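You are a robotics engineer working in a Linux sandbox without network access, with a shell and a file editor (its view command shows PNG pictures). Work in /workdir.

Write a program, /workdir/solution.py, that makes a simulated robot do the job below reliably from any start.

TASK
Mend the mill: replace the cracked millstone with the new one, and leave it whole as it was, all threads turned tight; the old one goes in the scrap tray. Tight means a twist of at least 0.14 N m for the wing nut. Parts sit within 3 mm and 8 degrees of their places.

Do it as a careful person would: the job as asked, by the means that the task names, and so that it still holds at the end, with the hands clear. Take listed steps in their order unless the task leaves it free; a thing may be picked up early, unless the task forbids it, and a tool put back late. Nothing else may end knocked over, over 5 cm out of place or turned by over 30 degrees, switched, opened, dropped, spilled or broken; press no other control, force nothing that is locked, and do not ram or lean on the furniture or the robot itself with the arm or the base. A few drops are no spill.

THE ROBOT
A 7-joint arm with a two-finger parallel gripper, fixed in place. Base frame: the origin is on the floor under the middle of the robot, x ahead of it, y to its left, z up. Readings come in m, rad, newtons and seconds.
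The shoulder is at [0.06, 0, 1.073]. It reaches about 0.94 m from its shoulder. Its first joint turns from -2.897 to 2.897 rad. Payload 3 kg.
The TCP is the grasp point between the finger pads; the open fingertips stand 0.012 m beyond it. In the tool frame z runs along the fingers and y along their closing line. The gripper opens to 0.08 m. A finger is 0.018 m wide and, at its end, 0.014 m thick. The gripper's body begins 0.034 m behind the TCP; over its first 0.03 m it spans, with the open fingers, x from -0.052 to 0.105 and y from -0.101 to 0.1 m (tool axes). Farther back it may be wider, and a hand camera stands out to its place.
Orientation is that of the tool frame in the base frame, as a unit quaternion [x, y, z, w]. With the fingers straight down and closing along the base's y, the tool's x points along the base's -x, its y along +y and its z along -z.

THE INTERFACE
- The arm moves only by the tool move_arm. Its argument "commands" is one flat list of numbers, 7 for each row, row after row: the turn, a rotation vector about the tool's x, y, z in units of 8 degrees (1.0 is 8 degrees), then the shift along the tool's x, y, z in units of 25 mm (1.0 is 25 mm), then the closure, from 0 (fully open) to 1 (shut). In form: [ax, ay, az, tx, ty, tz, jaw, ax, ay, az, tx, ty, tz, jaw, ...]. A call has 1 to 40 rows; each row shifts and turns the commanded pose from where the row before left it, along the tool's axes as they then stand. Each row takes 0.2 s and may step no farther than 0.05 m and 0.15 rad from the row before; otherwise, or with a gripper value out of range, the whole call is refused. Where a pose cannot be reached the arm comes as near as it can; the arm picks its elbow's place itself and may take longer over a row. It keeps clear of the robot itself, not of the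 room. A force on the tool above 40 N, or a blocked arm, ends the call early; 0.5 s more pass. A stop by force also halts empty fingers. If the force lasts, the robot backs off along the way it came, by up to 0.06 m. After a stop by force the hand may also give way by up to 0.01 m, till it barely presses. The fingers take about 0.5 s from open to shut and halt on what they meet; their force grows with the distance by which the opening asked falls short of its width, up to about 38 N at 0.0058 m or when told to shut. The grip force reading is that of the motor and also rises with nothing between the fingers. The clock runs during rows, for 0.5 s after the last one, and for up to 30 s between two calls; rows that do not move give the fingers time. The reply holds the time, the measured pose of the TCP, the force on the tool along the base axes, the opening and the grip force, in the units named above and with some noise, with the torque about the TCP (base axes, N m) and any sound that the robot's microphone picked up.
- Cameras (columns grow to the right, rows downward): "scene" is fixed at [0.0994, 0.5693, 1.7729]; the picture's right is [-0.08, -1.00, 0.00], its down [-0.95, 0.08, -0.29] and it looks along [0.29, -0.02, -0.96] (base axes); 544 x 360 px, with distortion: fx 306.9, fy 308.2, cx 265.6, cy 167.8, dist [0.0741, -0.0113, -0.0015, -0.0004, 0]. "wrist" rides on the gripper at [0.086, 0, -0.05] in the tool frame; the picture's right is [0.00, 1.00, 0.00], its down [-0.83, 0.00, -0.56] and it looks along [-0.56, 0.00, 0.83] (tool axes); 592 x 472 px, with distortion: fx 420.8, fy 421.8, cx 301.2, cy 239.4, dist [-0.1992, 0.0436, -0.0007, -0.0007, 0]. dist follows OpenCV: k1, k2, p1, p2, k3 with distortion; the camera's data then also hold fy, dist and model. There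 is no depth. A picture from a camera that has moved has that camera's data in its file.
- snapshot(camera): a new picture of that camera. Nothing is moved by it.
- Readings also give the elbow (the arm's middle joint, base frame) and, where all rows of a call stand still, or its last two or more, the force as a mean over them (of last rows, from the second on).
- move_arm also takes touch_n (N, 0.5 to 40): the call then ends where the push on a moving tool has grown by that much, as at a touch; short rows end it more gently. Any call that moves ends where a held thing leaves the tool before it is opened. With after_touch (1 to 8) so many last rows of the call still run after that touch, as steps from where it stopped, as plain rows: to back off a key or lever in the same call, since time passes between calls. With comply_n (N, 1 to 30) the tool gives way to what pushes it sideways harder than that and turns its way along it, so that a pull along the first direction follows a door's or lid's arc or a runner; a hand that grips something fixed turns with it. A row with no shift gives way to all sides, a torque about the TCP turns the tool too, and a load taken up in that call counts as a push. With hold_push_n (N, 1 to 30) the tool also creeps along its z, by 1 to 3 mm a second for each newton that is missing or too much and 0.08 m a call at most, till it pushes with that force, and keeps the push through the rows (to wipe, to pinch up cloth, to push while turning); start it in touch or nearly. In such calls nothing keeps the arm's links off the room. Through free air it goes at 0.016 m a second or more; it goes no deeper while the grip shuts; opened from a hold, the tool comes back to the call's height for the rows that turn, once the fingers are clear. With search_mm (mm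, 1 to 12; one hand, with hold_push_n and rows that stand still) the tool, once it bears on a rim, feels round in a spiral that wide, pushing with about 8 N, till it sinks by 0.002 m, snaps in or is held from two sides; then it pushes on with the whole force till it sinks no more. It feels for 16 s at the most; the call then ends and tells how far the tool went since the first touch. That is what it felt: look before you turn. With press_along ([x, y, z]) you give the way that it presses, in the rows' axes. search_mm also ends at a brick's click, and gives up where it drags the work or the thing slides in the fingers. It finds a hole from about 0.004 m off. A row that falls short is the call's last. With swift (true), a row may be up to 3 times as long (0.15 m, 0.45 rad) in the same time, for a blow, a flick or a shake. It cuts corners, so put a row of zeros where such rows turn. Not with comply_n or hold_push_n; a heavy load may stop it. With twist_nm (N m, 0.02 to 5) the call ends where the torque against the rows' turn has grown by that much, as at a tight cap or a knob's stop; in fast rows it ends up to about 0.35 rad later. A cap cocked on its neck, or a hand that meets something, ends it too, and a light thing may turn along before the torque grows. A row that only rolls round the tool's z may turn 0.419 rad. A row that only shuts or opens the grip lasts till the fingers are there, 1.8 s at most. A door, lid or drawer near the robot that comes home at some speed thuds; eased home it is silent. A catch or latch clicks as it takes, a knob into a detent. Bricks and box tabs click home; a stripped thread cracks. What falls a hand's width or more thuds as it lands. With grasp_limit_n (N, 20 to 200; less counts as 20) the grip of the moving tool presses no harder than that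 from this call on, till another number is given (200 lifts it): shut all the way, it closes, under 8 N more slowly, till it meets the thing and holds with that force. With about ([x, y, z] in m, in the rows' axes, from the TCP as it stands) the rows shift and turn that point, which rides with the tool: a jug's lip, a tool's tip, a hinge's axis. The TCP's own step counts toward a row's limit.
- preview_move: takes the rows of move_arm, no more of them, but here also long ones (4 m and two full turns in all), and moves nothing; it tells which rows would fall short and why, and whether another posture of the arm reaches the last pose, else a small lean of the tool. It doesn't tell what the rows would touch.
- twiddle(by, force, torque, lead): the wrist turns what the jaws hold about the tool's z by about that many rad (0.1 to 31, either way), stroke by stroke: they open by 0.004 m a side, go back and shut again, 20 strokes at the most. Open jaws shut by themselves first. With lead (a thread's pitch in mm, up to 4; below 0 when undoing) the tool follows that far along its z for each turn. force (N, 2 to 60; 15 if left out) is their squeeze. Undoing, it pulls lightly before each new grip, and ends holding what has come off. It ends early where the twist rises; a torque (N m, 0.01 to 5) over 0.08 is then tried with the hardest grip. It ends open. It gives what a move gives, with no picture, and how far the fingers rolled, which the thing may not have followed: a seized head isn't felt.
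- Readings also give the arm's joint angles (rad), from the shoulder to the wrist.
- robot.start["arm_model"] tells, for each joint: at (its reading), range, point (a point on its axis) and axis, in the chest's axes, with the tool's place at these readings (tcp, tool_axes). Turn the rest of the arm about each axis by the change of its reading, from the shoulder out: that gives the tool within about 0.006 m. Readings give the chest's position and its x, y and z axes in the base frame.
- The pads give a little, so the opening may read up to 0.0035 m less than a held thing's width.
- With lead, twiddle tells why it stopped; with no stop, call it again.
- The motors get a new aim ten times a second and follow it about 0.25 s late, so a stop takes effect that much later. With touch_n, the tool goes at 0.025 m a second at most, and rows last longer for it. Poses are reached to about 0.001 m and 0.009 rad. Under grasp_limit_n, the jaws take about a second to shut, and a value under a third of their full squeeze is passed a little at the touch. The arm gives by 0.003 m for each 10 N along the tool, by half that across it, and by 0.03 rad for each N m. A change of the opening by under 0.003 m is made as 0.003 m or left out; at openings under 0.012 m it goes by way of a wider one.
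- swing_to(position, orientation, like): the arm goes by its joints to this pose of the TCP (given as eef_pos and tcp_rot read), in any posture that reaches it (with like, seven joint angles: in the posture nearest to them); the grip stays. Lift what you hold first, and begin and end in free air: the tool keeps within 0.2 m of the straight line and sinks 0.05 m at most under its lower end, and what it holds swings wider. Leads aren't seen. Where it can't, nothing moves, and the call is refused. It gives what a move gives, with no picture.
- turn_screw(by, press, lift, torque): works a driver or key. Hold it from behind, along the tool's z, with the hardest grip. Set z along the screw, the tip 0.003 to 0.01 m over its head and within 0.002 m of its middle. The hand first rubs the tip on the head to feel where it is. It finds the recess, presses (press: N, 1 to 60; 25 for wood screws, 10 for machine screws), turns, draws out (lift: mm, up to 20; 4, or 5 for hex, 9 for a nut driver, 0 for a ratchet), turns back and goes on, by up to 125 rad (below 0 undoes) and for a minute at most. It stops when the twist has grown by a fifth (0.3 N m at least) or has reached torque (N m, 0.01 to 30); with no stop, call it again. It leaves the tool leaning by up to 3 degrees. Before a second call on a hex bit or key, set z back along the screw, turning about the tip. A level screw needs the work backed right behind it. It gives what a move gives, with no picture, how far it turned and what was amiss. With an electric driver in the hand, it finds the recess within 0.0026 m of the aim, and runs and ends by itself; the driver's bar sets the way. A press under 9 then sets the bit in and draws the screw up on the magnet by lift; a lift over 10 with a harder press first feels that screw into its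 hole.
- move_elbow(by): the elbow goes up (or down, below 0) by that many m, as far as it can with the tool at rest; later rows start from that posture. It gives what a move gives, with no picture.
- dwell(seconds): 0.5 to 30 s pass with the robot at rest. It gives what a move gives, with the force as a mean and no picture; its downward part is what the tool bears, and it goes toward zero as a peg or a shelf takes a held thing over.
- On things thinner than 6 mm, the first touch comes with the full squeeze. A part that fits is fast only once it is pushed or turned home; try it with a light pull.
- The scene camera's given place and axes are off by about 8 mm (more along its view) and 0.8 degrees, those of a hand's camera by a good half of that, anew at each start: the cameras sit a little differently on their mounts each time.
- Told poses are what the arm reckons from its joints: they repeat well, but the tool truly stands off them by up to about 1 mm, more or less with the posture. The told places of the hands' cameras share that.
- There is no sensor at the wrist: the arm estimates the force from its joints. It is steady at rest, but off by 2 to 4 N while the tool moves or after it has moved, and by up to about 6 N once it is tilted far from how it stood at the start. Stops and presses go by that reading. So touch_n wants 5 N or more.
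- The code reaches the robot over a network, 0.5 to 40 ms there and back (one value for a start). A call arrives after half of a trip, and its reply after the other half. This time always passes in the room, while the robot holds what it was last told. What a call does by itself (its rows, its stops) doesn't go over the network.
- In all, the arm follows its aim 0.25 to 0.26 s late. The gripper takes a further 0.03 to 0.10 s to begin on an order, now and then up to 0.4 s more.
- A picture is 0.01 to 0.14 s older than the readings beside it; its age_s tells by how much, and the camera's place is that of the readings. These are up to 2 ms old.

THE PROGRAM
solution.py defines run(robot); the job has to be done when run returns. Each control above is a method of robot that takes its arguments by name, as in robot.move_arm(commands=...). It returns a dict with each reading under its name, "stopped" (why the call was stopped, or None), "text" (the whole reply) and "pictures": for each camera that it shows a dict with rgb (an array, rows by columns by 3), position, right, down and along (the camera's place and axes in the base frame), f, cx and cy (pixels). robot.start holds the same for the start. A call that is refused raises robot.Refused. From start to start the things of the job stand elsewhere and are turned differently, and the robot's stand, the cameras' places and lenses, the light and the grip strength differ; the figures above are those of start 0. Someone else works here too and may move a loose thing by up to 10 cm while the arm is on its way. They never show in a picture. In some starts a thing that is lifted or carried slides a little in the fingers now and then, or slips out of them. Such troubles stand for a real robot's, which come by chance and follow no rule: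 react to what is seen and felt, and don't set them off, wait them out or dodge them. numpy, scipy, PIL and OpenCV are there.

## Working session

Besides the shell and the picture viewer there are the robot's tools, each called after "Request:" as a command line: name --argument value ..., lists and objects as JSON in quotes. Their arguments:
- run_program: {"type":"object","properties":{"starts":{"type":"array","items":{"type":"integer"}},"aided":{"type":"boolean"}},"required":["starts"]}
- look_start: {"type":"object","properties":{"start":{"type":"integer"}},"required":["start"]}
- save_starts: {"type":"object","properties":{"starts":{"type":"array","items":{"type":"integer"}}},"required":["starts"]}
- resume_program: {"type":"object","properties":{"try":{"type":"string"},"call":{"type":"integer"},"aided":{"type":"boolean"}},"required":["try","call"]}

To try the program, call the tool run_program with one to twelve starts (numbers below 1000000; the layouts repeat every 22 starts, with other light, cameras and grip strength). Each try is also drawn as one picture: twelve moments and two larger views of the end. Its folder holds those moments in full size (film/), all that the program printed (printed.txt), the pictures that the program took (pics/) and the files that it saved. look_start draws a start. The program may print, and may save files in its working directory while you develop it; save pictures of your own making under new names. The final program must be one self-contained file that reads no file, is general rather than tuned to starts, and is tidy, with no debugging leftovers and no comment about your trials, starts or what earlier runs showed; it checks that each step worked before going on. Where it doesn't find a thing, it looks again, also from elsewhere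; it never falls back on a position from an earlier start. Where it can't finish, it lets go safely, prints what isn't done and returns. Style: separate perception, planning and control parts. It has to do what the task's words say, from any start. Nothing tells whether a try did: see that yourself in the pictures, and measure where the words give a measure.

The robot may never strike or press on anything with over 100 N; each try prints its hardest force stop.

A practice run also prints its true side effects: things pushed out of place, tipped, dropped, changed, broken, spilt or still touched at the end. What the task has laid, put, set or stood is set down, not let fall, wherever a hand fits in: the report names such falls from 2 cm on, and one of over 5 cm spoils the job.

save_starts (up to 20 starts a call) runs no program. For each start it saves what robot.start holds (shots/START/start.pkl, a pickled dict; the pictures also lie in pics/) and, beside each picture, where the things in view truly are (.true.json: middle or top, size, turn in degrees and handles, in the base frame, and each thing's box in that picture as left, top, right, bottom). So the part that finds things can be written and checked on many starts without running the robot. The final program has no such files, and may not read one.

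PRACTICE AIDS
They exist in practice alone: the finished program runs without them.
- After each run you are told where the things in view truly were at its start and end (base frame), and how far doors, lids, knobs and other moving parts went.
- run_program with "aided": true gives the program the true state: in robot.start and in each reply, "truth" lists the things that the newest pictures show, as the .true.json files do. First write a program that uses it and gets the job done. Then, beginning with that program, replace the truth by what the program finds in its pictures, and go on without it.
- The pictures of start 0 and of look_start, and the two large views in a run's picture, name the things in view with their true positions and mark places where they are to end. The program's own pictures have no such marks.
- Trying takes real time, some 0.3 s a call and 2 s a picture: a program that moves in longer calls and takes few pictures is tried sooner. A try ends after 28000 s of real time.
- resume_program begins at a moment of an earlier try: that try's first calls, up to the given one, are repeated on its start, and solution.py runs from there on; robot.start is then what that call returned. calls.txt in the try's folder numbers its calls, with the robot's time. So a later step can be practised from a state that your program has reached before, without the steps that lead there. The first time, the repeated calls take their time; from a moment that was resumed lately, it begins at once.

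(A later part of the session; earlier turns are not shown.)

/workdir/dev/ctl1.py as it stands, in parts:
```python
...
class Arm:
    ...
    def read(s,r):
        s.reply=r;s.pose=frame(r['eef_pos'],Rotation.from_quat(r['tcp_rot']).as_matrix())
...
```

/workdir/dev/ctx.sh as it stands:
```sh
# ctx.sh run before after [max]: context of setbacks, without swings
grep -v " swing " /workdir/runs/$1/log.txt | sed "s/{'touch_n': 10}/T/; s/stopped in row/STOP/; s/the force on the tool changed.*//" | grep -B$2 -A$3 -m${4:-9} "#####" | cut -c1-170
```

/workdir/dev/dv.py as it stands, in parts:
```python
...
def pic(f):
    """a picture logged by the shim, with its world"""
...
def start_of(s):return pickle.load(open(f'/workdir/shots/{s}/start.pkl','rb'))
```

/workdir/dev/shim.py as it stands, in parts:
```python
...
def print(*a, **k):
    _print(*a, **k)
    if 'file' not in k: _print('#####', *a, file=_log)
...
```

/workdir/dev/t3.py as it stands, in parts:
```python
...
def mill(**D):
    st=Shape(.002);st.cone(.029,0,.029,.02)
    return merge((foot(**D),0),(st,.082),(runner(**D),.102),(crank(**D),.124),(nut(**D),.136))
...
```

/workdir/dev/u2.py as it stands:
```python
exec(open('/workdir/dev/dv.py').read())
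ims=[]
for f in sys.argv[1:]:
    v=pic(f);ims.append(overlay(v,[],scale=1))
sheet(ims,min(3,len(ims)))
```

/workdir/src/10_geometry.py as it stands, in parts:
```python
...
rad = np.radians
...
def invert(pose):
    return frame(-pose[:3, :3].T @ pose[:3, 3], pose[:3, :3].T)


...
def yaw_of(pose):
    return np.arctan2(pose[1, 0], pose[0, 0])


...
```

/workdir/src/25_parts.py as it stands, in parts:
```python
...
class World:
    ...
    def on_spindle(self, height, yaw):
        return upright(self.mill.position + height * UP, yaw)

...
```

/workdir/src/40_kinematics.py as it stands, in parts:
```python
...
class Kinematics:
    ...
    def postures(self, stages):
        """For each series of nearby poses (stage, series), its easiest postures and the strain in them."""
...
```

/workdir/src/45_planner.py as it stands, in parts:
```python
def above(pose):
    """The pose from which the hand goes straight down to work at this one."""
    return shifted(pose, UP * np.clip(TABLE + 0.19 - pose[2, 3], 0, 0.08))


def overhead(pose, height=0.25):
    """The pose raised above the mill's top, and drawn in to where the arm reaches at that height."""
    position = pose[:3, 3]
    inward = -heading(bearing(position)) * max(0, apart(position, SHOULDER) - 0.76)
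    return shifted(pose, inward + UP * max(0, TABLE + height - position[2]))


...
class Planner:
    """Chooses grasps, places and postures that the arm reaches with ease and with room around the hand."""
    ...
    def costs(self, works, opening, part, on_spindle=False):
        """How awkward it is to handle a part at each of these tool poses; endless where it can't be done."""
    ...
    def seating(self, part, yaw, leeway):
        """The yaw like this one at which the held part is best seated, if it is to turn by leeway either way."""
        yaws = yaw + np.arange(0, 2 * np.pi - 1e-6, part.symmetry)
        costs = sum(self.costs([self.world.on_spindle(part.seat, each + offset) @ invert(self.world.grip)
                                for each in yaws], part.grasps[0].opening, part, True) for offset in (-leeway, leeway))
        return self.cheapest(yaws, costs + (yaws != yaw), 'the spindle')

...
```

```bash
cd /workdir; bash dev/ctx.sh 029_start4 25 6 3
```

```text
c146 t206.6 move_3 p[453.4 696.6 901.8] g16.0 F[0, 0, -1] Mz0.03 q3 0.39 q7 -2.31  
c147 t208.5 move_3 p[453.6 696.6 899.0] g16.0 F[1, 1, 3] Mz0.10 q3 0.39 q7 -2.31  
c148 t209.2 move_1 p[453.6 696.6 899.0] g16.0 F[1, 1, 3] Mz0.10 q3 0.39 q7 -2.31  
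c149 t210.7 move_5T p[453.2 696.8 911.8] g16.0 F[0, 1, -2] Mz0.11 q3 0.39 q7 -2.32  
c150 t212.6 move_4 p[433.1 662.6 988.4] g16.0 F[2, 1, 0] Mz0.14 q3 0.45 q7 -2.29  
c152 t216.6 move_7 p[353.9 533.8 835.6] g16.0 F[2, 2, 1] Mz0.10 q3 -0.02 q7 -2.44  
c153 pic 010
      SEE wing nut q0.84 [354.1 534.1 819.6] yaw[-2.4] tilt[1.1] ERR [0.3 -0.0 -1.2] yaw [0.6] truetilt 0 slip [0.3 -0.2 -0.0] [0.8 -0.5 22.1] 
c154 t218.0 move_1 p[353.8 533.9 835.3] g16.0 F[1, 2, 1] Mz0.13 q3 -0.02 q7 -2.44  
c155 t222.7 move_21T p[354.2 534.0 755.0] g16.0 F[0, 2, 1] Mz0.10 q3 -0.00 q7 -2.42  
c156 t223.6 move_1 p[354.2 534.0 753.7] g60.4 F[0, 1, -1] Mz0.15 q3 -0.00 q7 -2.42  
c157 t225.1 move_4 p[353.9 533.5 833.2] g60.4 F[1, 0, 0] Mz0.04 q3 -0.01 q7 -2.43  
c158 pic 011
      SEE wing nut q0.83 [354.7 534.1 739.6] yaw[-2.3] tilt[0.1] ERR [0.7 0.2 -0.2] yaw [0.7] truetilt 0  
===== take off the crank
c159 t227.9 move_8 p[354.2 533.8 989.5] g60.4 F[2, 0, 0] Mz0.09 q3 -0.01 q7 -2.42  
c165 t238.3 move_3 p[495.7 675.0 930.4] g60.4 F[2, 0, 0] Mz0.09 q3 -0.02 q7 1.56  
c166 t239.2 move_1 p[495.4 675.2 929.4] g36.5 F[1, 0, 0] Mz0.06 q3 -0.02 q7 1.56  
c167 pic 012
      SEE crank q0.80 [452.8 696.3 867.0] yaw[-24.1] tilt[12.7] ERR [0.8 -0.8 -1.6] yaw [-0.1] truetilt 12  
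c168 t240.9 move_2 p[496.6 674.8 929.3] g36.5 F[0, 0, 0] Mz0.12 q3 0.00 q7 1.48  
c169 t244.6 move_15T p[496.3 674.8 874.8] g36.5 F[1, 0, 0] Mz0.04 q3 -0.02 q7 1.42  
c170 pic 013
      SEE crank q0.84 [452.9 696.4 866.5] yaw[-23.9] tilt[13.1] ERR [1.0 -0.8 -2.5] yaw [0.1] truetilt 12  
c171 t247.4 move_1T p[496.1 674.4 873.8] g36.5 F[1, 0, -1] Mz0.00 q3 -0.02 q7 1.41  
##### take off the crank: something keeps the fingers off the crank
c172 t249.4 move_6 p[470.3 635.8 993.3] g36.5 F[3, 1, 1] Mz0.08 q3 -0.02 q7 1.41  
c174 t251.8 move_4 p[498.5 676.4 930.8] g36.5 F[1, 0, 0] Mz0.13 q3 -0.01 q7 1.50  
c175 t252.5 move_1 p[497.9 677.1 929.6] g36.5 F[0, -1, 0] Mz0.19 q3 -0.01 q7 1.50  
c176 pic 014
      SEE crank q0.81 [452.9 696.3 866.7] yaw[-24.1] tilt[13.1] ERR [1.0 -0.8 -2.2] yaw [-0.1] truetilt 12  
c177 t254.7 move_1 p[496.7 676.0 929.7] g36.5 F[1, 0, -2] Mz0.02 q3 -0.02 q7 1.48  
--
c226 t334.3 move_1 p[454.1 696.8 837.7] g57.4 F[2, -1, 0] Mz0.02 q3 0.00 q7 -1.27  
c227 t339.0 move_21T p[454.7 696.2 914.5] g57.4 F[0, -1, -2] Mz0.19 q3 0.02 q7 -1.33  
c228 t340.7 move_4 p[434.8 660.7 990.5] g57.4 F[1, -1, -1] Mz0.09 q3 0.04 q7 -1.33  
c232 t348.6 move_6 p[749.2 342.7 845.3] g57.4 F[1, -2, -1] Mz0.15 q3 0.03 q7 1.40  
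c233 pic 024
      SEE cracked stone q0.86 [749.6 340.2 828.3] yaw[70.4] tilt[7.2] ERR [0.5 0.4 -1.8] yaw [-0.6] truetilt 10 slip [-0.6 0.4 1.1] [0.0 2.6 -0.4] 
      SEE scrap tray q0.89 [749.6 339.6 739.2] yaw[135.0] tilt[0.0] ERR [0.6 -0.5 -8.8] yaw [-0.0] truetilt 0  
c234 t349.8 move_1 p[749.0 342.8 846.3] g57.4 F[1, -1, -1] Mz0.18 q3 0.00 q7 1.45  
c235 t354.5 move_21T p[749.1 342.5 765.3] g57.4 F[0, 0, 3] Mz0.18 q3 0.03 q7 1.39  
c236 t355.4 move_1 p[748.9 342.4 763.1] g67.6 F[0, -1, 1] Mz0.11 q3 0.03 q7 1.39  
c237 t356.9 move_4 p[748.4 342.1 843.2] g67.6 F[2, -2, 1] Mz0.24 q3 0.01 q7 1.45  
c238 pic 025
      SEE cracked stone q1.00 [749.8 339.9 743.5] yaw[67.6] tilt[0.0] ERR [0.8 -0.1 -0.5] yaw [-3.4] truetilt 0  
===== fit the new stone
c239 t359.4 move_7 p[739.1 337.4 989.1] g67.6 F[2, -1, 0] Mz0.32 q3 -0.03 q7 1.58  
c241 t364.3 move_7 p[519.1 506.2 836.9] g67.6 F[1, -2, 0] Mz0.10 q3 0.09 q7 0.99  
c242 t365.0 move_1 p[519.4 505.6 837.1] g79.4 F[2, -2, 0] Mz0.21 q3 0.09 q7 0.99  
c243 pic 026
      SEE new stone q0.98 [520.9 505.1 740.3] yaw[17.0] tilt[0.4] ERR [0.8 0.1 0.3] yaw [-0.0] truetilt 0  
c244 t366.2 move_1 p[520.8 504.9 835.7] g79.4 F[2, -1, -1] Mz0.24 q3 0.09 q7 0.98  
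c245 t370.8 move_20T p[521.2 505.8 757.0] g79.4 F[1, -3, 1] Mz0.26 q3 0.10 q7 0.87  
c246 pic 027
      SEE new stone q1.00 [521.0 505.0 739.6] yaw[17.0] tilt[0.3] ERR [1.0 -0.1 -0.4] yaw [-0.0] truetilt 0  
c247 t372.1 move_1T p[521.1 505.8 757.1] g79.4 F[1, -3, 1] Mz0.26 q3 0.10 q7 0.87  
c248 t373.5 move_1 p[521.5 505.8 757.2] g57.8 F[1, -3, 4] Mz0.28 q3 0.09 q7 0.88  
##### fit the new stone: the arm does not reach that far
c249 t376.8 move_11 p[521.7 505.0 989.7] g57.8 F[1, -3, -1] Mz0.02 q3 0.04 q7 1.26  
c251 t380.4 move_7 p[426.5 390.1 838.1] g57.8 F[1, -2, -1] Mz0.16 q3 0.09 q7 0.70  
c252 pic 028
      SEE new stone q1.00 [427.3 389.3 820.5] yaw[15.9] tilt[0.3] ERR [0.3 0.3 -0.5] yaw [0.9] truetilt 0 slip [-1.9 0.6 0.4] [-0.5 -0.3 0.6] 
c253 t381.5 move_1 p[426.4 390.4 838.5] g57.8 F[1, -2, -1] Mz0.17 q3 0.09 q7 0.70  
c254 t386.2 move_21T p[426.2 390.8 757.1] g57.8 F[-2, -3, 5] Mz0.20 q3 0.08 q7 0.52  
c255 t387.6 move_1 p[426.2 390.7 757.0] g79.8 F[0, -2, 1] Mz0.17 q3 0.08 q7 0.52  
c256 t388.9 move_4 p[426.3 390.2 836.3] g79.8 F[0, -2, 0] Mz-0.04 q3 0.07 q7 0.70  
c257 pic 029
      SEE new stone q0.98 [427.1 390.1 740.1] yaw[15.8] tilt[0.1] ERR [0.1 0.1 0.1] yaw [0.8] truetilt 0  
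c258 t391.5 move_7 p[426.3 390.2 988.9] g79.8 F[0, -2, 0] Mz0.07 q3 0.05 q7 1.09  
c260 t394.5 move_7 p[427.7 390.4 836.2] g79.8 F[2, -2, 1] Mz0.11 q3 0.09 q7 0.71  
c261 t395.2 move_1 p[427.4 390.3 836.4] g79.8 F[2, -2, 1] Mz0.15 q3 0.09 q7 0.71  
c262 pic 030
      SEE new stone q0.99 [427.0 390.0 740.1] yaw[15.8] tilt[0.2] ERR [0.0 -0.1 0.1] yaw [0.8] truetilt 0  
c263 t396.4 move_1 p[427.5 390.3 836.4] g79.8 F[2, -2, 1] Mz0.15 q3 0.09 q7 0.71  
c264 t400.9 move_20T p[427.7 390.0 757.1] g79.8 F[1, -4, 3] Mz0.19 q3 0.08 q7 0.55  
c265 pic 031
      SEE new stone q0.99 [427.0 390.1 739.6] yaw[15.8] tilt[0.1] ERR [-0.0 0.0 -0.4] yaw [0.8] truetilt 0  
c266 t402.2 move_1T p[427.7 389.9 756.9] g79.8 F[1, -4, 3] Mz0.19 q3 0.08 q7 0.55  
c267 t403.6 move_1 p[427.8 389.9 757.0] g55.9 F[0, -4, 5] Mz0.26 q3 0.08 q7 0.55  
##### fit the new stone: the arm does not reach that far
c268 t407.0 move_11 p[427.7 389.7 990.7] g55.9 F[0, -2, 0] Mz0.04 q3 0.05 q7 1.04  
c270 t409.6 move_7 p[427.2 389.4 837.5] g55.9 F[-1, -3, 1] Mz-0.06 q3 0.05 q7 0.70  
c271 pic 032
      SEE new stone q1.00 [427.4 389.7 820.0] yaw[15.3] tilt[0.3] ERR [0.4 -0.3 -0.0] yaw [0.3] truetilt 0 slip [-1.0 0.4 1.2] [-0.6 -0.0 0.3] 
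c272 t410.8 move_1 p[427.2 389.3 837.8] g55.9 F[-1, -2, 1] Mz-0.05 q3 0.05 q7 0.70  
c273 t415.8 move_21T p[427.1 389.6 756.9] g55.1 F[0, -2, 2] Mz0.16 q3 0.08 q7 0.54 STOP 21: 
```

View /workdir/runs/029_start4/film.png

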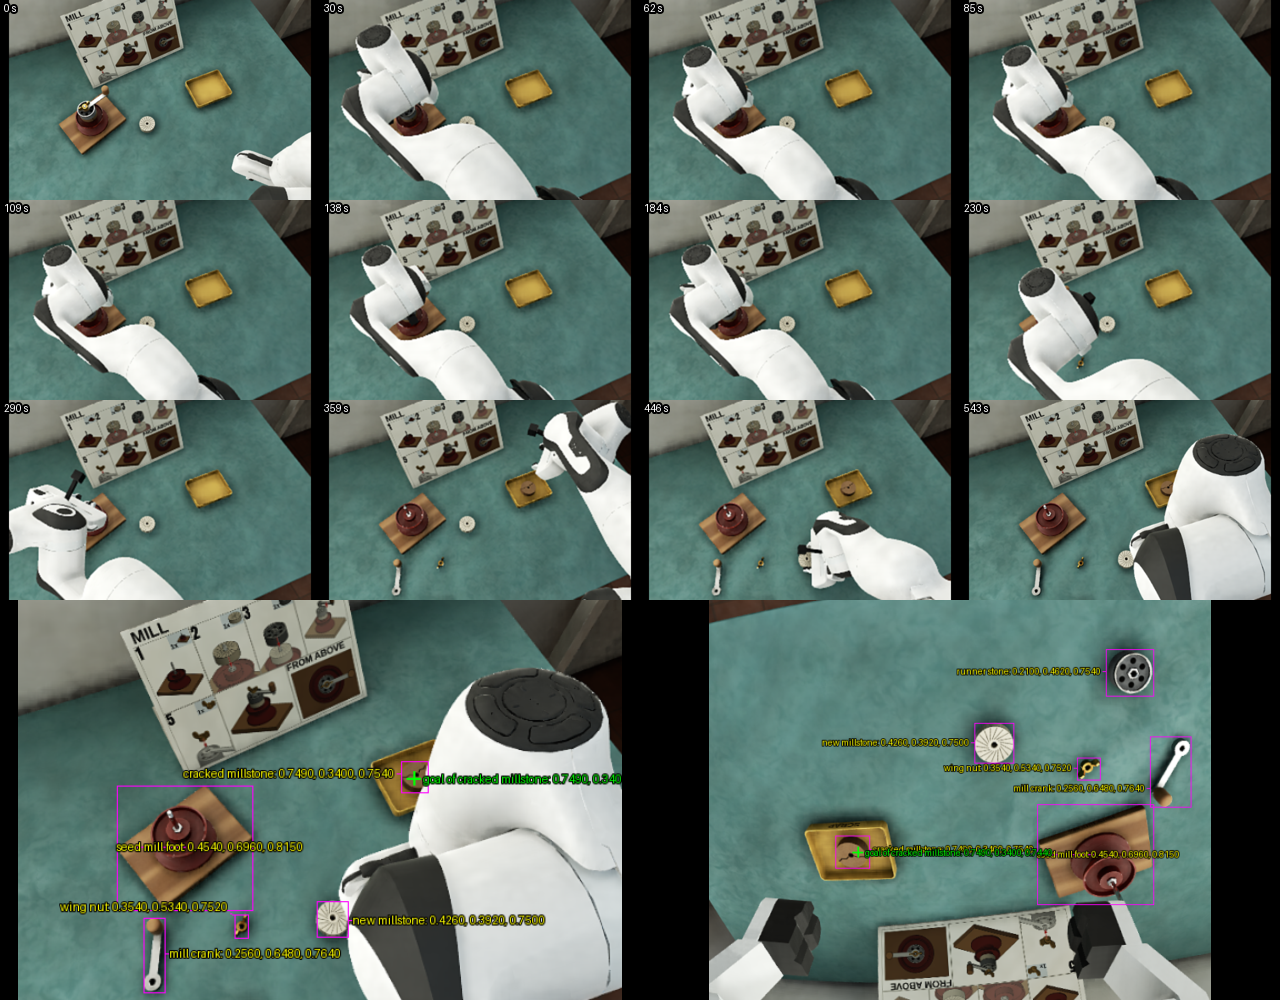

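```bash
cd /workdir && cat > dev/t1.py <<'E'
exec(open('/workdir/dev/dv.py').read())
v=pic('/workdir/runs/029_start4/028.pkl');w=v.world;P=Planner(start_of(4),w)
part=w.new;yaw=yaw_of(w.mill.pose)
yaws=yaw+np.arange(0,2*np.pi-1e-6,part.symmetry)
for off in (-20,0,20):
    print(off,P.costs([w.on_spindle(part.seat,y+rad(off))@invert(w.grip) for y in yaws],0.08,part,True))
y=P.seating(part,yaw,rad(20));print(np.degrees(y-yaw))
works=[w.on_spindle(part.seat,y+rad(o))@invert(w.grip) for o in (0,-20,20)]
print(P.arm.postures([[s] for s in (overhead(works[0]),above(works[0]),*works)]))
for k in works: print(P.arm.postures([[s] for s in (overhead(k),above(k),k)]))
print(P.arm.low,P.arm.high)
E
OMP_NUM_THREADS=1 python dev/t1.py
```

```text
-20 [0.341  0.6142 0.2692 0.1792 0.175  0.363     inf    inf    inf    inf    inf    inf    inf    inf    inf 0.1908 0.175  0.2112]
0 [0.6142 0.2692 0.1792 0.175  0.363     inf    inf    inf    inf    inf    inf    inf    inf    inf 0.1908 0.175  0.2112 0.341 ]
20 [0.2692 0.1792 0.175  0.363     inf    inf    inf    inf    inf    inf    inf    inf    inf 0.1908 0.175  0.2112 0.341  0.6142]
0.0
(array([[[ 2.1313,  1.5371, -1.6   ,  1.7642,  2.1263,  1.0449,  2.2333]],

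       [[ 2.013 ,  1.7309, -1.6   ,  1.5755,  2.2819,  1.0098,  2.3127]],

       [[ 1.9996,  1.9222, -1.6   ,  1.5188,  2.4546,  0.9692,  2.3469]],

       [[ 2.0225,  1.943 , -1.6   ,  1.4625,  2.1489,  0.7919, -3.431 ]],

       [[ 1.9228,  1.8732, -1.6   ,  1.5238,  2.5912,  1.2283,  1.9575]]]), array([inf]))
(array([[[ 0.297 ,  0.7521,  0.8   ,  1.7162, -1.3843,  0.244 , -2.2488]],

       [[ 0.3721,  1.015 ,  0.8   ,  1.4924, -1.5547,  0.2962, -2.2235]],

       [[ 0.3896,  1.1976,  0.8   ,  1.3901, -1.7963,  0.2922, -2.0965]]]), array([0.5392]))
(array([[[ 0.6696,  0.5757,  0.4   ,  1.715 , -1.3452,  0.3293, -1.7916]],

       [[ 0.7039,  0.8193,  0.4   ,  1.4968, -1.4728,  0.3555, -1.7341]],

       [[ 0.7107,  0.9834,  0.4   ,  1.403 , -1.6926,  0.3533, -1.5626]]]), array([0.266]))
(array([[[ 1.4097,  0.57  , -0.4   ,  1.704 ,  1.3525,  0.442 ,  1.6818]],

       [[ 1.3772,  0.8119, -0.4   ,  1.4908,  1.4712,  0.4659,  1.6322]],

       [[ 1.3715,  0.9723, -0.4   ,  1.4082,  1.6634,  0.4621,  1.4826]]]), array([0.1942]))
[-2.8623 -1.7279 -2.8623  0.5    -2.1     0.1    -3.6477] [2.8623 1.7279 2.8623 3.0369 2.1    3.1241 2.0769]
```

```bash
cd /workdir && bash dev/ctx.sh 029_start6 40 12 3; echo; bash dev/ctx.sh 029_start2 6 12 3
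```

```text
c207 t303.2 move_8 p[497.1 318.0 989.7] g79.9 F[0, -1, -1] Mz0.14 q3 0.04 q7 -0.88  
c209 t306.5 move_3 p[765.6 49.6 918.0] g79.9 F[-1, 0, -1] Mz0.21 q3 -0.01 q7 -1.01  
c210 t307.2 move_1 p[765.3 49.7 917.5] g79.9 F[-1, 0, -1] Mz0.24 q3 -0.01 q7 -1.01  
c211 pic 020
      SEE cracked stone q1.00 [765.2 48.9 822.0] yaw[-90.1] tilt[0.0] ERR [0.2 -0.1 -0.0] yaw [-1.1] truetilt 0  
c212 t308.2 move_1 p[765.5 48.4 917.6] g79.9 F[-1, 0, -1] Mz0.24 q3 -0.02 q7 -1.00  
c213 t312.7 move_20T p[765.5 48.8 838.8] g79.9 F[-2, -1, 0] Mz0.22 q3 -0.03 q7 -0.94  
c214 pic 021
      SEE cracked stone q1.00 [765.2 48.9 821.2] yaw[-93.7] tilt[0.0] ERR [0.2 -0.1 -0.8] yaw [-4.7] truetilt 0  
c215 t313.9 move_2T p[765.1 49.6 837.8] g79.9 F[-2, -1, -1] Mz0.17 q3 -0.03 q7 -0.92  
c216 t315.4 move_1 p[765.2 49.8 837.9] g59.2 F[-2, -1, -2] Mz0.19 q3 -0.03 q7 -0.92  
c217 t320.1 move_21T p[765.2 51.4 914.7] g59.2 F[-4, -2, -2] Mz0.26 q3 -0.02 q7 -0.98  
c218 t322.2 move_4 p[765.5 51.9 990.8] g57.8 F[-2, 0, -2] Mz-0.02 q3 -0.02 q7 -1.06  
c221 t327.2 move_6 p[669.2 -189.1 845.8] g57.8 F[-1, 2, 1] Mz0.08 q3 -0.03 q7 0.27  
c222 pic 022
      SEE cracked stone q1.00 [672.1 -192.0 827.9] yaw[141.2] tilt[10.3] ERR [-0.4 -0.1 -1.2] yaw [0.2] truetilt 11 slip [-2.3 -0.5 0.9] [-0.1 -0.4 -1.4] 
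      SEE scrap tray q0.67 [669.6 -190.7 739.2] yaw[90.1] tilt[0.2] ERR [-0.4 -0.7 -8.8] yaw [0.1] truetilt 0  
c223 t328.5 move_1 p[667.2 -188.0 846.4] g57.8 F[0, 2, 0] Mz0.06 q3 -0.03 q7 0.29  
c224 t333.2 move_21T p[668.3 -188.0 765.5] g57.8 F[-2, 2, 4] Mz0.20 q3 -0.03 q7 0.27  
c225 t334.6 move_1 p[668.2 -188.0 765.5] g67.7 F[0, 2, 2] Mz0.17 q3 -0.03 q7 0.27  
c226 t336.1 move_4 p[669.1 -188.5 845.0] g67.7 F[-2, 2, 0] Mz0.00 q3 -0.03 q7 0.29  
c227 pic 023
      SEE cracked stone q1.00 [670.4 -190.7 743.7] yaw[142.3] tilt[0.0] ERR [-0.6 0.3 -0.3] yaw [1.3] truetilt 0  
===== fit the new stone
c228 t338.6 move_7 p[669.7 -189.0 989.1] g67.7 F[-1, 1, 0] Mz0.05 q3 -0.03 q7 0.33  
c231 t345.6 move_7 p[562.0 170.2 836.7] g67.7 F[-1, 0, 0] Mz0.03 q3 -0.02 q7 -0.67  
c232 t346.6 move_1 p[562.0 170.2 836.7] g79.6 F[0, 0, 0] Mz0.01 q3 -0.02 q7 -0.67  
c233 pic 024
      SEE new stone q1.00 [564.6 171.4 740.4] yaw[-4.5] tilt[0.4] ERR [0.6 -0.6 0.4] yaw [0.5] truetilt 0  
c234 t347.9 move_1 p[564.8 171.5 836.7] g79.6 F[-2, 0, 1] Mz0.08 q3 -0.01 q7 -0.68  
c235 t352.4 move_20T p[565.0 171.9 757.2] g79.6 F[1, 0, -1] Mz0.01 q3 -0.03 q7 -0.51  
c236 pic 025
      SEE new stone q1.00 [564.4 171.5 739.5] yaw[-4.5] tilt[0.2] ERR [0.4 -0.6 -0.5] yaw [0.5] truetilt 0  
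c237 t353.8 move_1T p[564.9 171.6 756.0] g79.6 F[1, 0, 0] Mz0.01 q3 -0.03 q7 -0.50  
c238 t355.2 move_1 p[565.0 171.7 756.0] g59.5 F[1, 0, 0] Mz0.00 q3 -0.03 q7 -0.51  
c239 t358.2 move_11 p[564.6 171.6 991.3] g58.1 F[-1, -2, -4] Mz0.13 q3 0.03 q7 -1.06  
c241 t361.4 move_3 p[765.4 49.6 918.1] g57.1 F[-2, 0, -2] Mz0.35 q3 -0.03 q7 -1.11  
c242 pic 026
      SEE new stone q0.19 [766.4 49.6 901.4] yaw[-27.5] tilt[1.6] ERR [1.6 -0.2 3.4] yaw [-6.5] truetilt 2 slip [-0.3 -0.8 0.7] [-0.2 0.4 -2.5] REJECTED
      SEE mill q0.93 [764.8 48.6 739.5] yaw[-89.3] tilt[0.0] ERR [-0.2 -0.4 -0.5] yaw [-0.3] truetilt 0  
##### fit the new stone: the new stone did not go down the spindle
c243 t363.8 move_4 p[765.1 49.0 990.6] g57.1 F[-1, -1, -2] Mz0.03 q3 -0.02 q7 -1.21  
c245 t367.9 move_7 p[498.7 101.5 836.6] g57.1 F[0, -2, -1] Mz0.21 q3 -0.03 q7 -0.55  
c246 pic 027
      SEE new stone q0.19 [498.5 99.8 806.0] yaw[-19.6] tilt[0.7] ERR [0.6 -2.3 -11.0] yaw [-6.6] truetilt 2 slip [-9.4 1.0 11.2] [0.8 -0.8 -0.6] REJECTED
c247 t369.2 move_1 p[498.6 101.3 836.9] g57.1 F[0, -2, -1] Mz0.21 q3 -0.03 q7 -0.56  
c248 t374.1 move_21T p[498.7 101.6 760.5] g57.1 F[1, 0, -1] Mz0.00 q3 -0.05 q7 -0.37 STOP 21: 
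c249 t375.2 move_2T p[498.6 101.4 760.2] g57.1 F[0, 0, 0] Mz-0.04 q3 -0.05 q7 -0.37 STOP 2: 
c250 t376.4 move_2T p[498.2 102.1 760.1] g57.1 F[1, 0, 0] Mz0.00 q3 -0.04 q7 -0.37 STOP 2: 
c251 t377.3 move_1 p[498.2 101.7 760.1] g79.9 F[1, -1, 0] Mz0.17 q3 -0.04 q7 -0.39  
c252 t378.6 move_4 p[498.5 101.0 840.1] g79.9 F[0, 0, -1] Mz-0.04 q3 -0.02 q7 -0.58  
c253 pic 028
      SEE new stone q0.99 [498.5 101.8 740.3] yaw[-12.1] tilt[0.0] ERR [0.5 -0.2 0.3] yaw [0.9] truetilt 0  
c254 t381.3 move_7 p[499.6 100.6 990.5] g79.9 F[0, -1, -2] Mz0.08 q3 0.01 q7 -0.97  
c256 t384.6 move_7 p[498.8 101.5 837.0] g79.9 F[-2, -1, -1] Mz0.15 q3 0.02 q7 -0.45  
c257 t385.3 move_1 p[498.5 102.1 836.9] g79.9 F[-2, -1, -1] Mz0.15 q3 0.02 q7 -0.45  
c258 pic 029
      SEE new stone q1.00 [498.2 101.5 740.2] yaw[-12.1] tilt[0.0] ERR [0.2 -0.5 0.2] yaw [0.9] truetilt 0  
c259 t386.6 move_1 p[498.5 102.1 836.9] g79.9 F[-2, -1, -1] Mz0.16 q3 0.02 q7 -0.45  
c260 t391.1 move_20T p[498.3 101.4 757.6] g79.9 F[-2, -2, -1] Mz0.07 q3 -0.03 q7 -0.37  
c261 pic 030
      SEE new stone q1.00 [498.3 101.7 739.2] yaw[-12.1] tilt[0.0] ERR [0.3 -0.3 -0.8] yaw [0.9] truetilt 0  
c262 t392.4 move_1T p[498.4 101.4 756.6] g79.9 F[-2, -1, -1] Mz0.06 q3 -0.03 q7 -0.37  
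c263 t394.1 move_1 p[498.5 101.5 756.6] g57.5 F[-2, -1, -1] Mz0.05 q3 -0.03 q7 -0.37  
c264 t396.0 move_11 p[497.7 101.4 845.4] g0.0 F[0, 1, -1] Mz0.02 q3 -0.01 q7 -0.46 STOP 5: the held thing left the tool; the commanded pose is now the measured one 
c265 t397.1 move_1 p[497.9 101.4 845.5] g79.9 F[0, 1, -1] Mz0.01 q3 -0.01 q7 -0.46  
##### fit the new stone: the new stone slipped out of the fingers
c266 t399.1 move_7 p[497.6 101.7 990.2] g79.9 F[-1, -2, -2] Mz0.07 q3 0.02 q7 -0.63  
c268 pic 031
      SEE new stone q0.98 [497.3 99.0 741.7] yaw[7.5] tilt[0.3] ERR [0.3 -1.0 1.7] yaw [0.5] truetilt 0  
c270 t405.5 move_7 p[497.3 99.0 837.5] g79.9 F[-2, -1, -1] Mz0.26 q3 -0.02 q7 -0.50  
c271 t406.2 move_1 p[497.4 99.1 838.2] g79.9 F[-2, -1, -1] Mz0.24 q3 -0.02 q7 -0.50  
c272 pic 032
      SEE new stone q1.00 [497.1 99.1 740.5] yaw[7.3] tilt[0.2] ERR [0.1 -0.9 0.5] yaw [0.3] truetilt 0  
c273 t407.5 move_1 p[497.3 99.1 837.2] g79.9 F[-2, -1, -1] Mz0.33 q3 -0.02 q7 -0.50  
c274 t412.0 move_20T p[497.2 99.8 757.4] g79.9 F[-2, -1, 0] Mz0.36 q3 -0.04 q7 -0.39  
c275 pic 033
      SEE new stone q1.00 [497.3 99.3 739.2] yaw[7.5] tilt[0.2] ERR [0.3 -0.7 -0.8] yaw [0.5] truetilt 0  
c276 t413.4 move_1T p[497.2 99.8 756.5] g79.9 F[-2, -1, 0] Mz0.29 q3 -0.04 q7 -0.39  
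--
c600 t755.2 move_1 p[764.1 48.8 892.2] g17.0 F[-4, 0, -1] Mz0.03 q3 -0.37 q7 -0.17  
c601 t755.9 move_1 p[764.1 48.9 892.1] g17.0 F[-3, -1, 0] Mz0.01 q3 -0.42 q7 -0.01  
c602 t756.7 move_1 p[764.1 48.9 891.9] g17.0 F[-3, 0, 0] Mz0.17 q3 -0.45 q7 0.17  
c603 t757.4 move_1 p[764.1 49.0 891.9] g17.0 F[0, 0, 1] Mz0.19 q3 -0.48 q7 0.33  
c604 t758.1 move_1 p[764.2 49.0 891.8] g17.0 F[0, 1, 2] Mz0.07 q3 -0.51 q7 0.50  
c605 t759.6 move_1 p[764.5 48.5 892.6] g59.8 F[0, -1, 1] Mz0.02 q3 -0.51 q7 0.50  
c606 t762.7 move_13 p[764.7 48.8 892.9] g59.8 F[-1, 1, 0] Mz0.06 q3 0.05 q7 -2.40  
c607 t763.5 move_1 p[764.6 48.6 892.5] g59.8 F[-1, 1, 0] Mz0.06 q3 0.05 q7 -2.39  
c608 t764.6 move_1 p[764.7 48.7 892.6] g17.0 F[-1, 1, 0] Mz0.06 q3 0.05 q7 -2.39  
c609 t765.4 move_1 p[764.7 48.7 892.5] g17.0 F[-1, 0, -1] Mz0.11 q3 0.02 q7 -2.22  
c610 t766.1 move_1 p[764.6 48.6 892.5] g17.0 F[-1, 1, 0] Mz0.03 q3 -0.01 q7 -2.04  
c611 t766.8 move_1 p[764.6 48.6 892.5] g17.0 F[-1, 1, 0] Mz0.06 q3 -0.04 q7 -1.87  
c612 t767.6 move_1 p[764.6 48.6 892.4] g17.0 F[-1, 2, 0] Mz0.01 q3 -0.07 q7 -1.71  
c613 t768.3 move_1 p[764.5 48.6 892.4] g17.0 F[-1, 0, 0] Mz0.02 q3 -0.13 q7 -1.54  
c614 t769.1 move_1 p[764.5 48.6 892.3] g17.0 F[0, 0, 0] Mz0.09 q3 -0.16 q7 -1.38  
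c615 t769.8 move_1 p[764.4 48.7 892.3] g17.0 F[-2, 0, 1] Mz0.19 q3 -0.19 q7 -1.20  
c616 t770.5 move_1 p[764.4 48.7 892.3] g17.0 F[0, 0, 0] Mz0.05 q3 -0.22 q7 -1.03  
c617 t771.3 move_1 p[764.4 48.7 892.2] g17.0 F[0, 0, -1] Mz0.04 q3 -0.25 q7 -0.86  
c618 t772.0 move_1 p[764.3 48.7 892.2] g17.0 F[1, 0, -1] Mz0.05 q3 -0.28 q7 -0.69  
c619 t772.8 move_1 p[764.3 48.8 892.2] g17.0 F[-1, -1, 0] Mz0.09 q3 -0.30 q7 -0.52  
c620 t773.5 move_1 p[764.3 48.8 892.1] g17.0 F[0, 0, 0] Mz0.02 q3 -0.34 q7 -0.34  
c621 t775.0 move_1 p[764.3 48.9 892.1] g17.0 F[0, 0, 0] Mz0.02 q3 -0.39 q7 -0.18  
c622 t775.7 move_1 p[764.2 49.1 892.1] g17.0 F[-1, 0, -2] Mz0.12 q3 -0.42 q7 -0.01  
c623 t776.5 move_1 p[764.2 49.1 892.1] g17.0 F[0, 0, -4] Mz0.23 q3 -0.45 q7 0.16  
c624 t777.2 move_1 p[764.3 49.2 892.1] g17.0 F[0, -2, -3] Mz0.18 q3 -0.48 q7 0.33  
c625 t778.0 move_1 p[764.4 49.1 892.3] g16.7 F[0, -2, -4] Mz0.09 q3 -0.50 q7 0.50  
c626 t780.0 move_1 p[764.6 49.1 893.0] g59.8 F[0, 0, -1] Mz-0.07 q3 -0.51 q7 0.50  
c627 t783.2 move_13 p[764.8 48.9 892.8] g59.8 F[-1, 0, 0] Mz0.08 q3 0.05 q7 -2.39  
c628 t783.9 move_1 p[764.7 48.9 892.7] g59.8 F[-1, 0, 0] Mz0.08 q3 0.05 q7 -2.39  
c629 t785.1 move_1 p[764.7 48.9 892.7] g16.7 F[-1, 0, 0] Mz0.07 q3 0.05 q7 -2.39  
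c630 t785.8 move_1 p[764.6 48.9 892.7] g16.0 F[-1, 0, 1] Mz0.06 q3 0.02 q7 -2.21  
c631 t786.5 move_1 p[764.5 49.0 892.7] g16.0 F[-2, 0, 1] Mz0.32 q3 -0.01 q7 -2.05  
c632 t787.3 move_1 p[764.5 49.2 892.7] g16.3 F[-2, 0, 1] Mz0.35 q3 -0.04 q7 -1.88  
c633 t788.0 move_1 p[764.5 49.1 892.7] g17.3 F[-2, 0, 1] Mz1.44 q3 -0.09 q7 -1.75  
c634 t789.5 move_1 p[764.5 49.1 892.8] g60.2 F[-1, 1, 0] Mz0.06 q3 -0.10 q7 -1.72  
c635 t790.4 move_2 p[764.0 47.9 931.1] g60.2 F[-1, -1, 0] Mz0.11 q3 -0.10 q7 -1.71  
c636 pic 055
      SEE wing nut q0.89 [764.7 49.1 874.9] yaw[-40.1] tilt[0.1] ERR [0.7 0.1 -0.9] yaw [-0.1] truetilt 0  
===== draw the hand back
c637 t792.4 move_4 p[764.4 48.8 989.6] g60.2 F[0, 1, -1] Mz0.15 q3 -0.09 q7 -1.70  
##### The mill is mended.

===== fit the new stone
c218 t322.4 move_7 p[669.7 -337.6 988.9] g68.3 F[1, 0, -2] Mz0.01 q3 -0.03 q7 1.49  
c222 t330.7 move_7 p[597.9 107.9 836.4] g68.3 F[0, -1, -1] Mz-0.03 q3 0.12 q7 -0.70  
c223 t331.6 move_1 p[597.8 107.9 836.5] g80.1 F[0, -1, -1] Mz-0.05 q3 0.12 q7 -0.70  
c224 pic 024
      SEE new stone q0.02 [602.2 108.7 740.6] yaw[9.9] tilt[0.4] ERR [-70.8 -65.3 0.6] yaw [-4.1] truetilt 0  REJECTED
##### fit the new stone: the new stone is not where it was
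c225 t334.3 move_7 p[597.6 107.8 989.6] g80.1 F[1, -2, -2] Mz-0.09 q3 0.16 q7 -1.08  
c227 pic 025
      SEE new stone q0.98 [671.5 174.0 740.9] yaw[14.4] tilt[0.5] ERR [-1.5 -0.0 0.9] yaw [0.4] truetilt 0  
c229 t340.0 move_7 p[671.6 172.8 836.9] g80.1 F[0, -2, 1] Mz-0.01 q3 -0.02 q7 -0.81  
c230 t340.8 move_1 p[671.4 172.8 837.0] g80.1 F[0, -3, 0] Mz0.00 q3 -0.02 q7 -0.81  
c231 pic 026
      SEE new stone q0.98 [672.0 174.6 740.5] yaw[14.3] tilt[0.3] ERR [-1.0 0.5 0.5] yaw [0.3] truetilt 0  
c232 t342.0 move_1 p[672.3 173.8 837.3] g80.1 F[-1, -3, 0] Mz0.02 q3 -0.02 q7 -0.81  
c233 t346.5 move_20T p[672.1 173.9 756.9] g80.1 F[0, -2, -1] Mz0.10 q3 -0.03 q7 -0.73  
c234 pic 027
      SEE new stone q1.00 [672.0 174.5 739.3] yaw[14.3] tilt[0.3] ERR [-1.0 0.5 -0.7] yaw [0.3] truetilt 0  
c235 t347.9 move_1T p[671.9 173.9 756.0] g80.1 F[-1, -1, -2] Mz0.11 q3 -0.03 q7 -0.73  
--
c595 t714.3 move_1 p[690.1 -44.5 892.3] g59.6 F[0, -1, 1] Mz-0.01 q3 -0.05 q7 -1.69  
c596 t715.3 move_2 p[689.7 -44.7 930.1] g59.6 F[1, -1, 0] Mz-0.03 q3 -0.05 q7 -1.68  
c597 pic 050
      SEE wing nut q0.88 [689.7 -44.2 875.3] yaw[132.7] tilt[0.1] ERR [-0.3 0.8 -0.5] yaw [-0.3] truetilt 0  
===== draw the hand back
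c598 t717.2 move_4 p[689.9 -45.1 990.7] g59.6 F[0, -2, 0] Mz0.07 q3 -0.05 q7 -1.66  
##### The mill is mended.
```

```bash
cd /workdir && OMP_NUM_THREADS=1 python dev/u2.py runs/029_start6/025.pkl runs/029_start6/026.pkl runs/029_start6/027.pkl
```

```text
(no output)
```

View /workdir/dev/a.png

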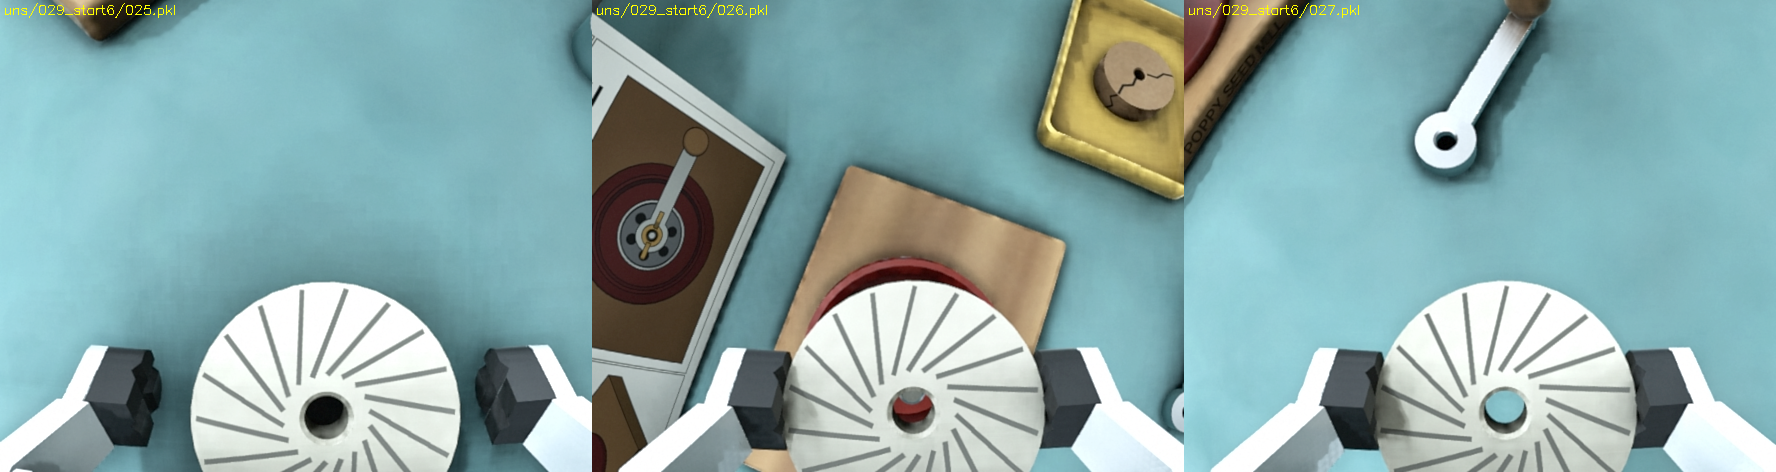

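```bash
cd /workdir && cat > dev/tw.py <<'E'
import re,sys,glob,numpy as np
for f in sorted(sum([glob.glob('/workdir/runs/%s*/log.txt'%a) for a in sys.argv[1:]],[])):
    t=open(f).read()
    if '===== screw' not in t: continue
    t=t.split('===== screw')[1].split('===== draw')[0]
    R=[(float(a),float(b),float(z)) for z,a,b in re.findall(r'move_1 p\[\S+ \S+ (\S+)\] g(1\d\.\d) F.*? Mz(\S+)',t)]
    if len(R)<30: continue
    R=np.array(R);m=np.median(R[:,1]);d=R[:,1]-m
    print(f[14:-8],len(R),'med %.2f'%m,'free max %.2f min %.2f'%(d[:-8].max(),d[:-8].min()),'last',np.round(d[-7:],2),'gaps',R[-7:,0])
E
python dev/tw.py 022 023 025 026 027 029; grep -c heard runs/029_start2/log.txt; grep -h "thud\|click\|crack" runs/029*/log.txt | grep -v cracked | head
```

```text
027_start3 45 med 0.12 free max 0.19 min -0.24 last [ 0.14 -0.08  0.07  0.02 -0.05 -0.1  -0.17] gaps [17.  16.1 16.1 16.1 17.  17.  16.1]
029_start2 221 med 0.01 free max 0.18 min -0.17 last [ 0.01 -0.05 -0.07  0.19  0.18  0.23  1.47] gaps [16.8 16.2 16.2 16.2 16.2 16.5 17.6]
029_start5 221 med -0.08 free max 0.14 min -0.20 last [-0.08  0.13  0.09  0.14  0.1   0.14  1.28] gaps [16.4 16.  16.  16.  16.  16.6 17.6]
029_start6 222 med 0.06 free max 0.20 min -0.25 last [0.12 0.03 0.01 0.   0.26 0.29 1.38] gaps [17.  16.7 16.7 16.  16.  16.3 17.3]
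0
```

```bash
cd /workdir && sed -n '/take off the crank$/,/take off the runner$/p' runs/029_start4/log.txt | cut -c1-190
```

```text
===== take off the crank
c159 t227.9 move_8 p[354.2 533.8 989.5] g60.4 F[2, 0, 0] Mz0.09 q3 -0.01 q7 -2.42  
c160 t229.7 swing p[378.4 561.7 992.8] g60.4 F[1, 0, 0] Mz0.12 [1.06, 0.37, -0.0, 1.78, -0.04, 1.0, -1.62]  
c161 t231.7 swing p[403.6 585.6 994.3] g60.4 F[0, -1, -2] Mz0.17 [1.06, 0.47, 0.0, 1.62, -0.09, 1.05, -0.82]  
c162 t233.4 swing p[427.4 607.4 994.0] g60.4 F[0, 0, 0] Mz0.23 [1.05, 0.57, 0.01, 1.46, -0.15, 1.11, -0.01]  
c163 t235.2 swing p[450.1 624.9 992.3] g60.4 F[0, 1, -1] Mz0.04 [1.05, 0.67, 0.0, 1.3, -0.2, 1.17, 0.79]  
c164 t237.2 swing p[472.0 638.7 989.6] g60.4 F[0, 2, -2] Mz0.00 [1.06, 0.77, -0.02, 1.14, -0.23, 1.22, 1.58]  
c165 t238.3 move_3 p[495.7 675.0 930.4] g60.4 F[2, 0, 0] Mz0.09 q3 -0.02 q7 1.56  
c166 t239.2 move_1 p[495.4 675.2 929.4] g36.5 F[1, 0, 0] Mz0.06 q3 -0.02 q7 1.56  
c167 pic 012
      SEE crank q0.80 [452.8 696.3 867.0] yaw[-24.1] tilt[12.7] ERR [0.8 -0.8 -1.6] yaw [-0.1] truetilt 12  
c168 t240.9 move_2 p[496.6 674.8 929.3] g36.5 F[0, 0, 0] Mz0.12 q3 0.00 q7 1.48  
c169 t244.6 move_15{'touch_n': 10} p[496.3 674.8 874.8] g36.5 F[1, 0, 0] Mz0.04 q3 -0.02 q7 1.42  
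c170 pic 013
      SEE crank q0.84 [452.9 696.4 866.5] yaw[-23.9] tilt[13.1] ERR [1.0 -0.8 -2.5] yaw [0.1] truetilt 12  
c171 t247.4 move_1{'touch_n': 10} p[496.1 674.4 873.8] g36.5 F[1, 0, -1] Mz0.00 q3 -0.02 q7 1.41  
##### take off the crank: something keeps the fingers off the crank
c172 t249.4 move_6 p[470.3 635.8 993.3] g36.5 F[3, 1, 1] Mz0.08 q3 -0.02 q7 1.41  
c173 t250.4 swing p[473.2 638.2 989.6] g36.5 F[1, 0, -1] Mz0.08 [1.05, 0.78, -0.0, 1.13, -0.24, 1.24, 1.54]  
c174 t251.8 move_4 p[498.5 676.4 930.8] g36.5 F[1, 0, 0] Mz0.13 q3 -0.01 q7 1.50  
c175 t252.5 move_1 p[497.9 677.1 929.6] g36.5 F[0, -1, 0] Mz0.19 q3 -0.01 q7 1.50  
c176 pic 014
      SEE crank q0.81 [452.9 696.3 866.7] yaw[-24.1] tilt[13.1] ERR [1.0 -0.8 -2.2] yaw [-0.1] truetilt 12  
c177 t254.7 move_1 p[496.7 676.0 929.7] g36.5 F[1, 0, -2] Mz0.02 q3 -0.02 q7 1.48  
c178 t258.2 move_15{'touch_n': 10} p[498.1 676.0 869.6] g36.5 F[2, 0, 0] Mz0.11 q3 -0.20 q7 1.47  
c179 pic 015
      SEE crank q0.84 [453.0 696.2 867.1] yaw[-23.8] tilt[12.0] ERR [0.9 -0.7 -1.0] yaw [0.2] truetilt 12  
c180 t260.9 move_1{'touch_n': 10} p[497.8 675.8 870.7] g36.5 F[2, 0, 0] Mz0.06 q3 -0.21 q7 1.48  
c181 t261.8 move_1 p[497.8 675.8 870.5] g13.3 F[2, -1, 0] Mz0.03 q3 -0.21 q7 1.48  
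c182 t264.7 move_12{'touch_n': 10} p[497.4 676.1 910.1] g13.3 F[1, -1, -2] Mz0.08 q3 -0.33 q7 1.57  
c183 t266.7 move_5 p[472.5 637.7 988.0] g13.3 F[0, -1, -3] Mz0.13 q3 -0.35 q7 1.58  
c184 t269.2 swing p[263.1 648.4 990.1] g13.3 F[2, -2, -1] Mz0.24 [1.31, 0.37, 0.01, 1.86, -0.58, 0.71, 1.33]  
c185 t271.3 move_7 p[262.8 648.6 833.1] g13.3 F[0, -1, -1] Mz0.07 q3 -0.07 q7 1.55  
c186 pic 016
      SEE crank q0.79 [219.1 630.8 819.6] yaw[22.3] tilt[0.9] ERR [1.3 -0.1 -1.4] yaw [0.3] truetilt 1 slip [-0.2 0.5 -1.1] [0.9 0.0 -0.0] 
c187 t273.7 move_1 p[262.9 648.5 833.2] g13.3 F[0, -1, -1] Mz0.07 q3 -0.07 q7 1.55  
c188 t278.4 move_21{'touch_n': 10} p[262.5 649.8 754.7] g13.3 F[0, -3, 6] Mz0.25 q3 -0.13 q7 1.64  
c189 t279.7 move_1 p[262.3 649.9 754.7] g36.5 F[0, -2, 0] Mz0.25 q3 -0.13 q7 1.64  
c190 t281.1 move_4 p[262.5 649.8 834.3] g36.5 F[1, -1, 0] Mz0.07 q3 -0.07 q7 1.54  
c191 pic 017
      SEE crank q0.81 [219.1 631.4 739.3] yaw[23.2] tilt[0.1] ERR [1.2 -0.2 -0.7] yaw [-0.8] truetilt 0  
===== take off the runner
```

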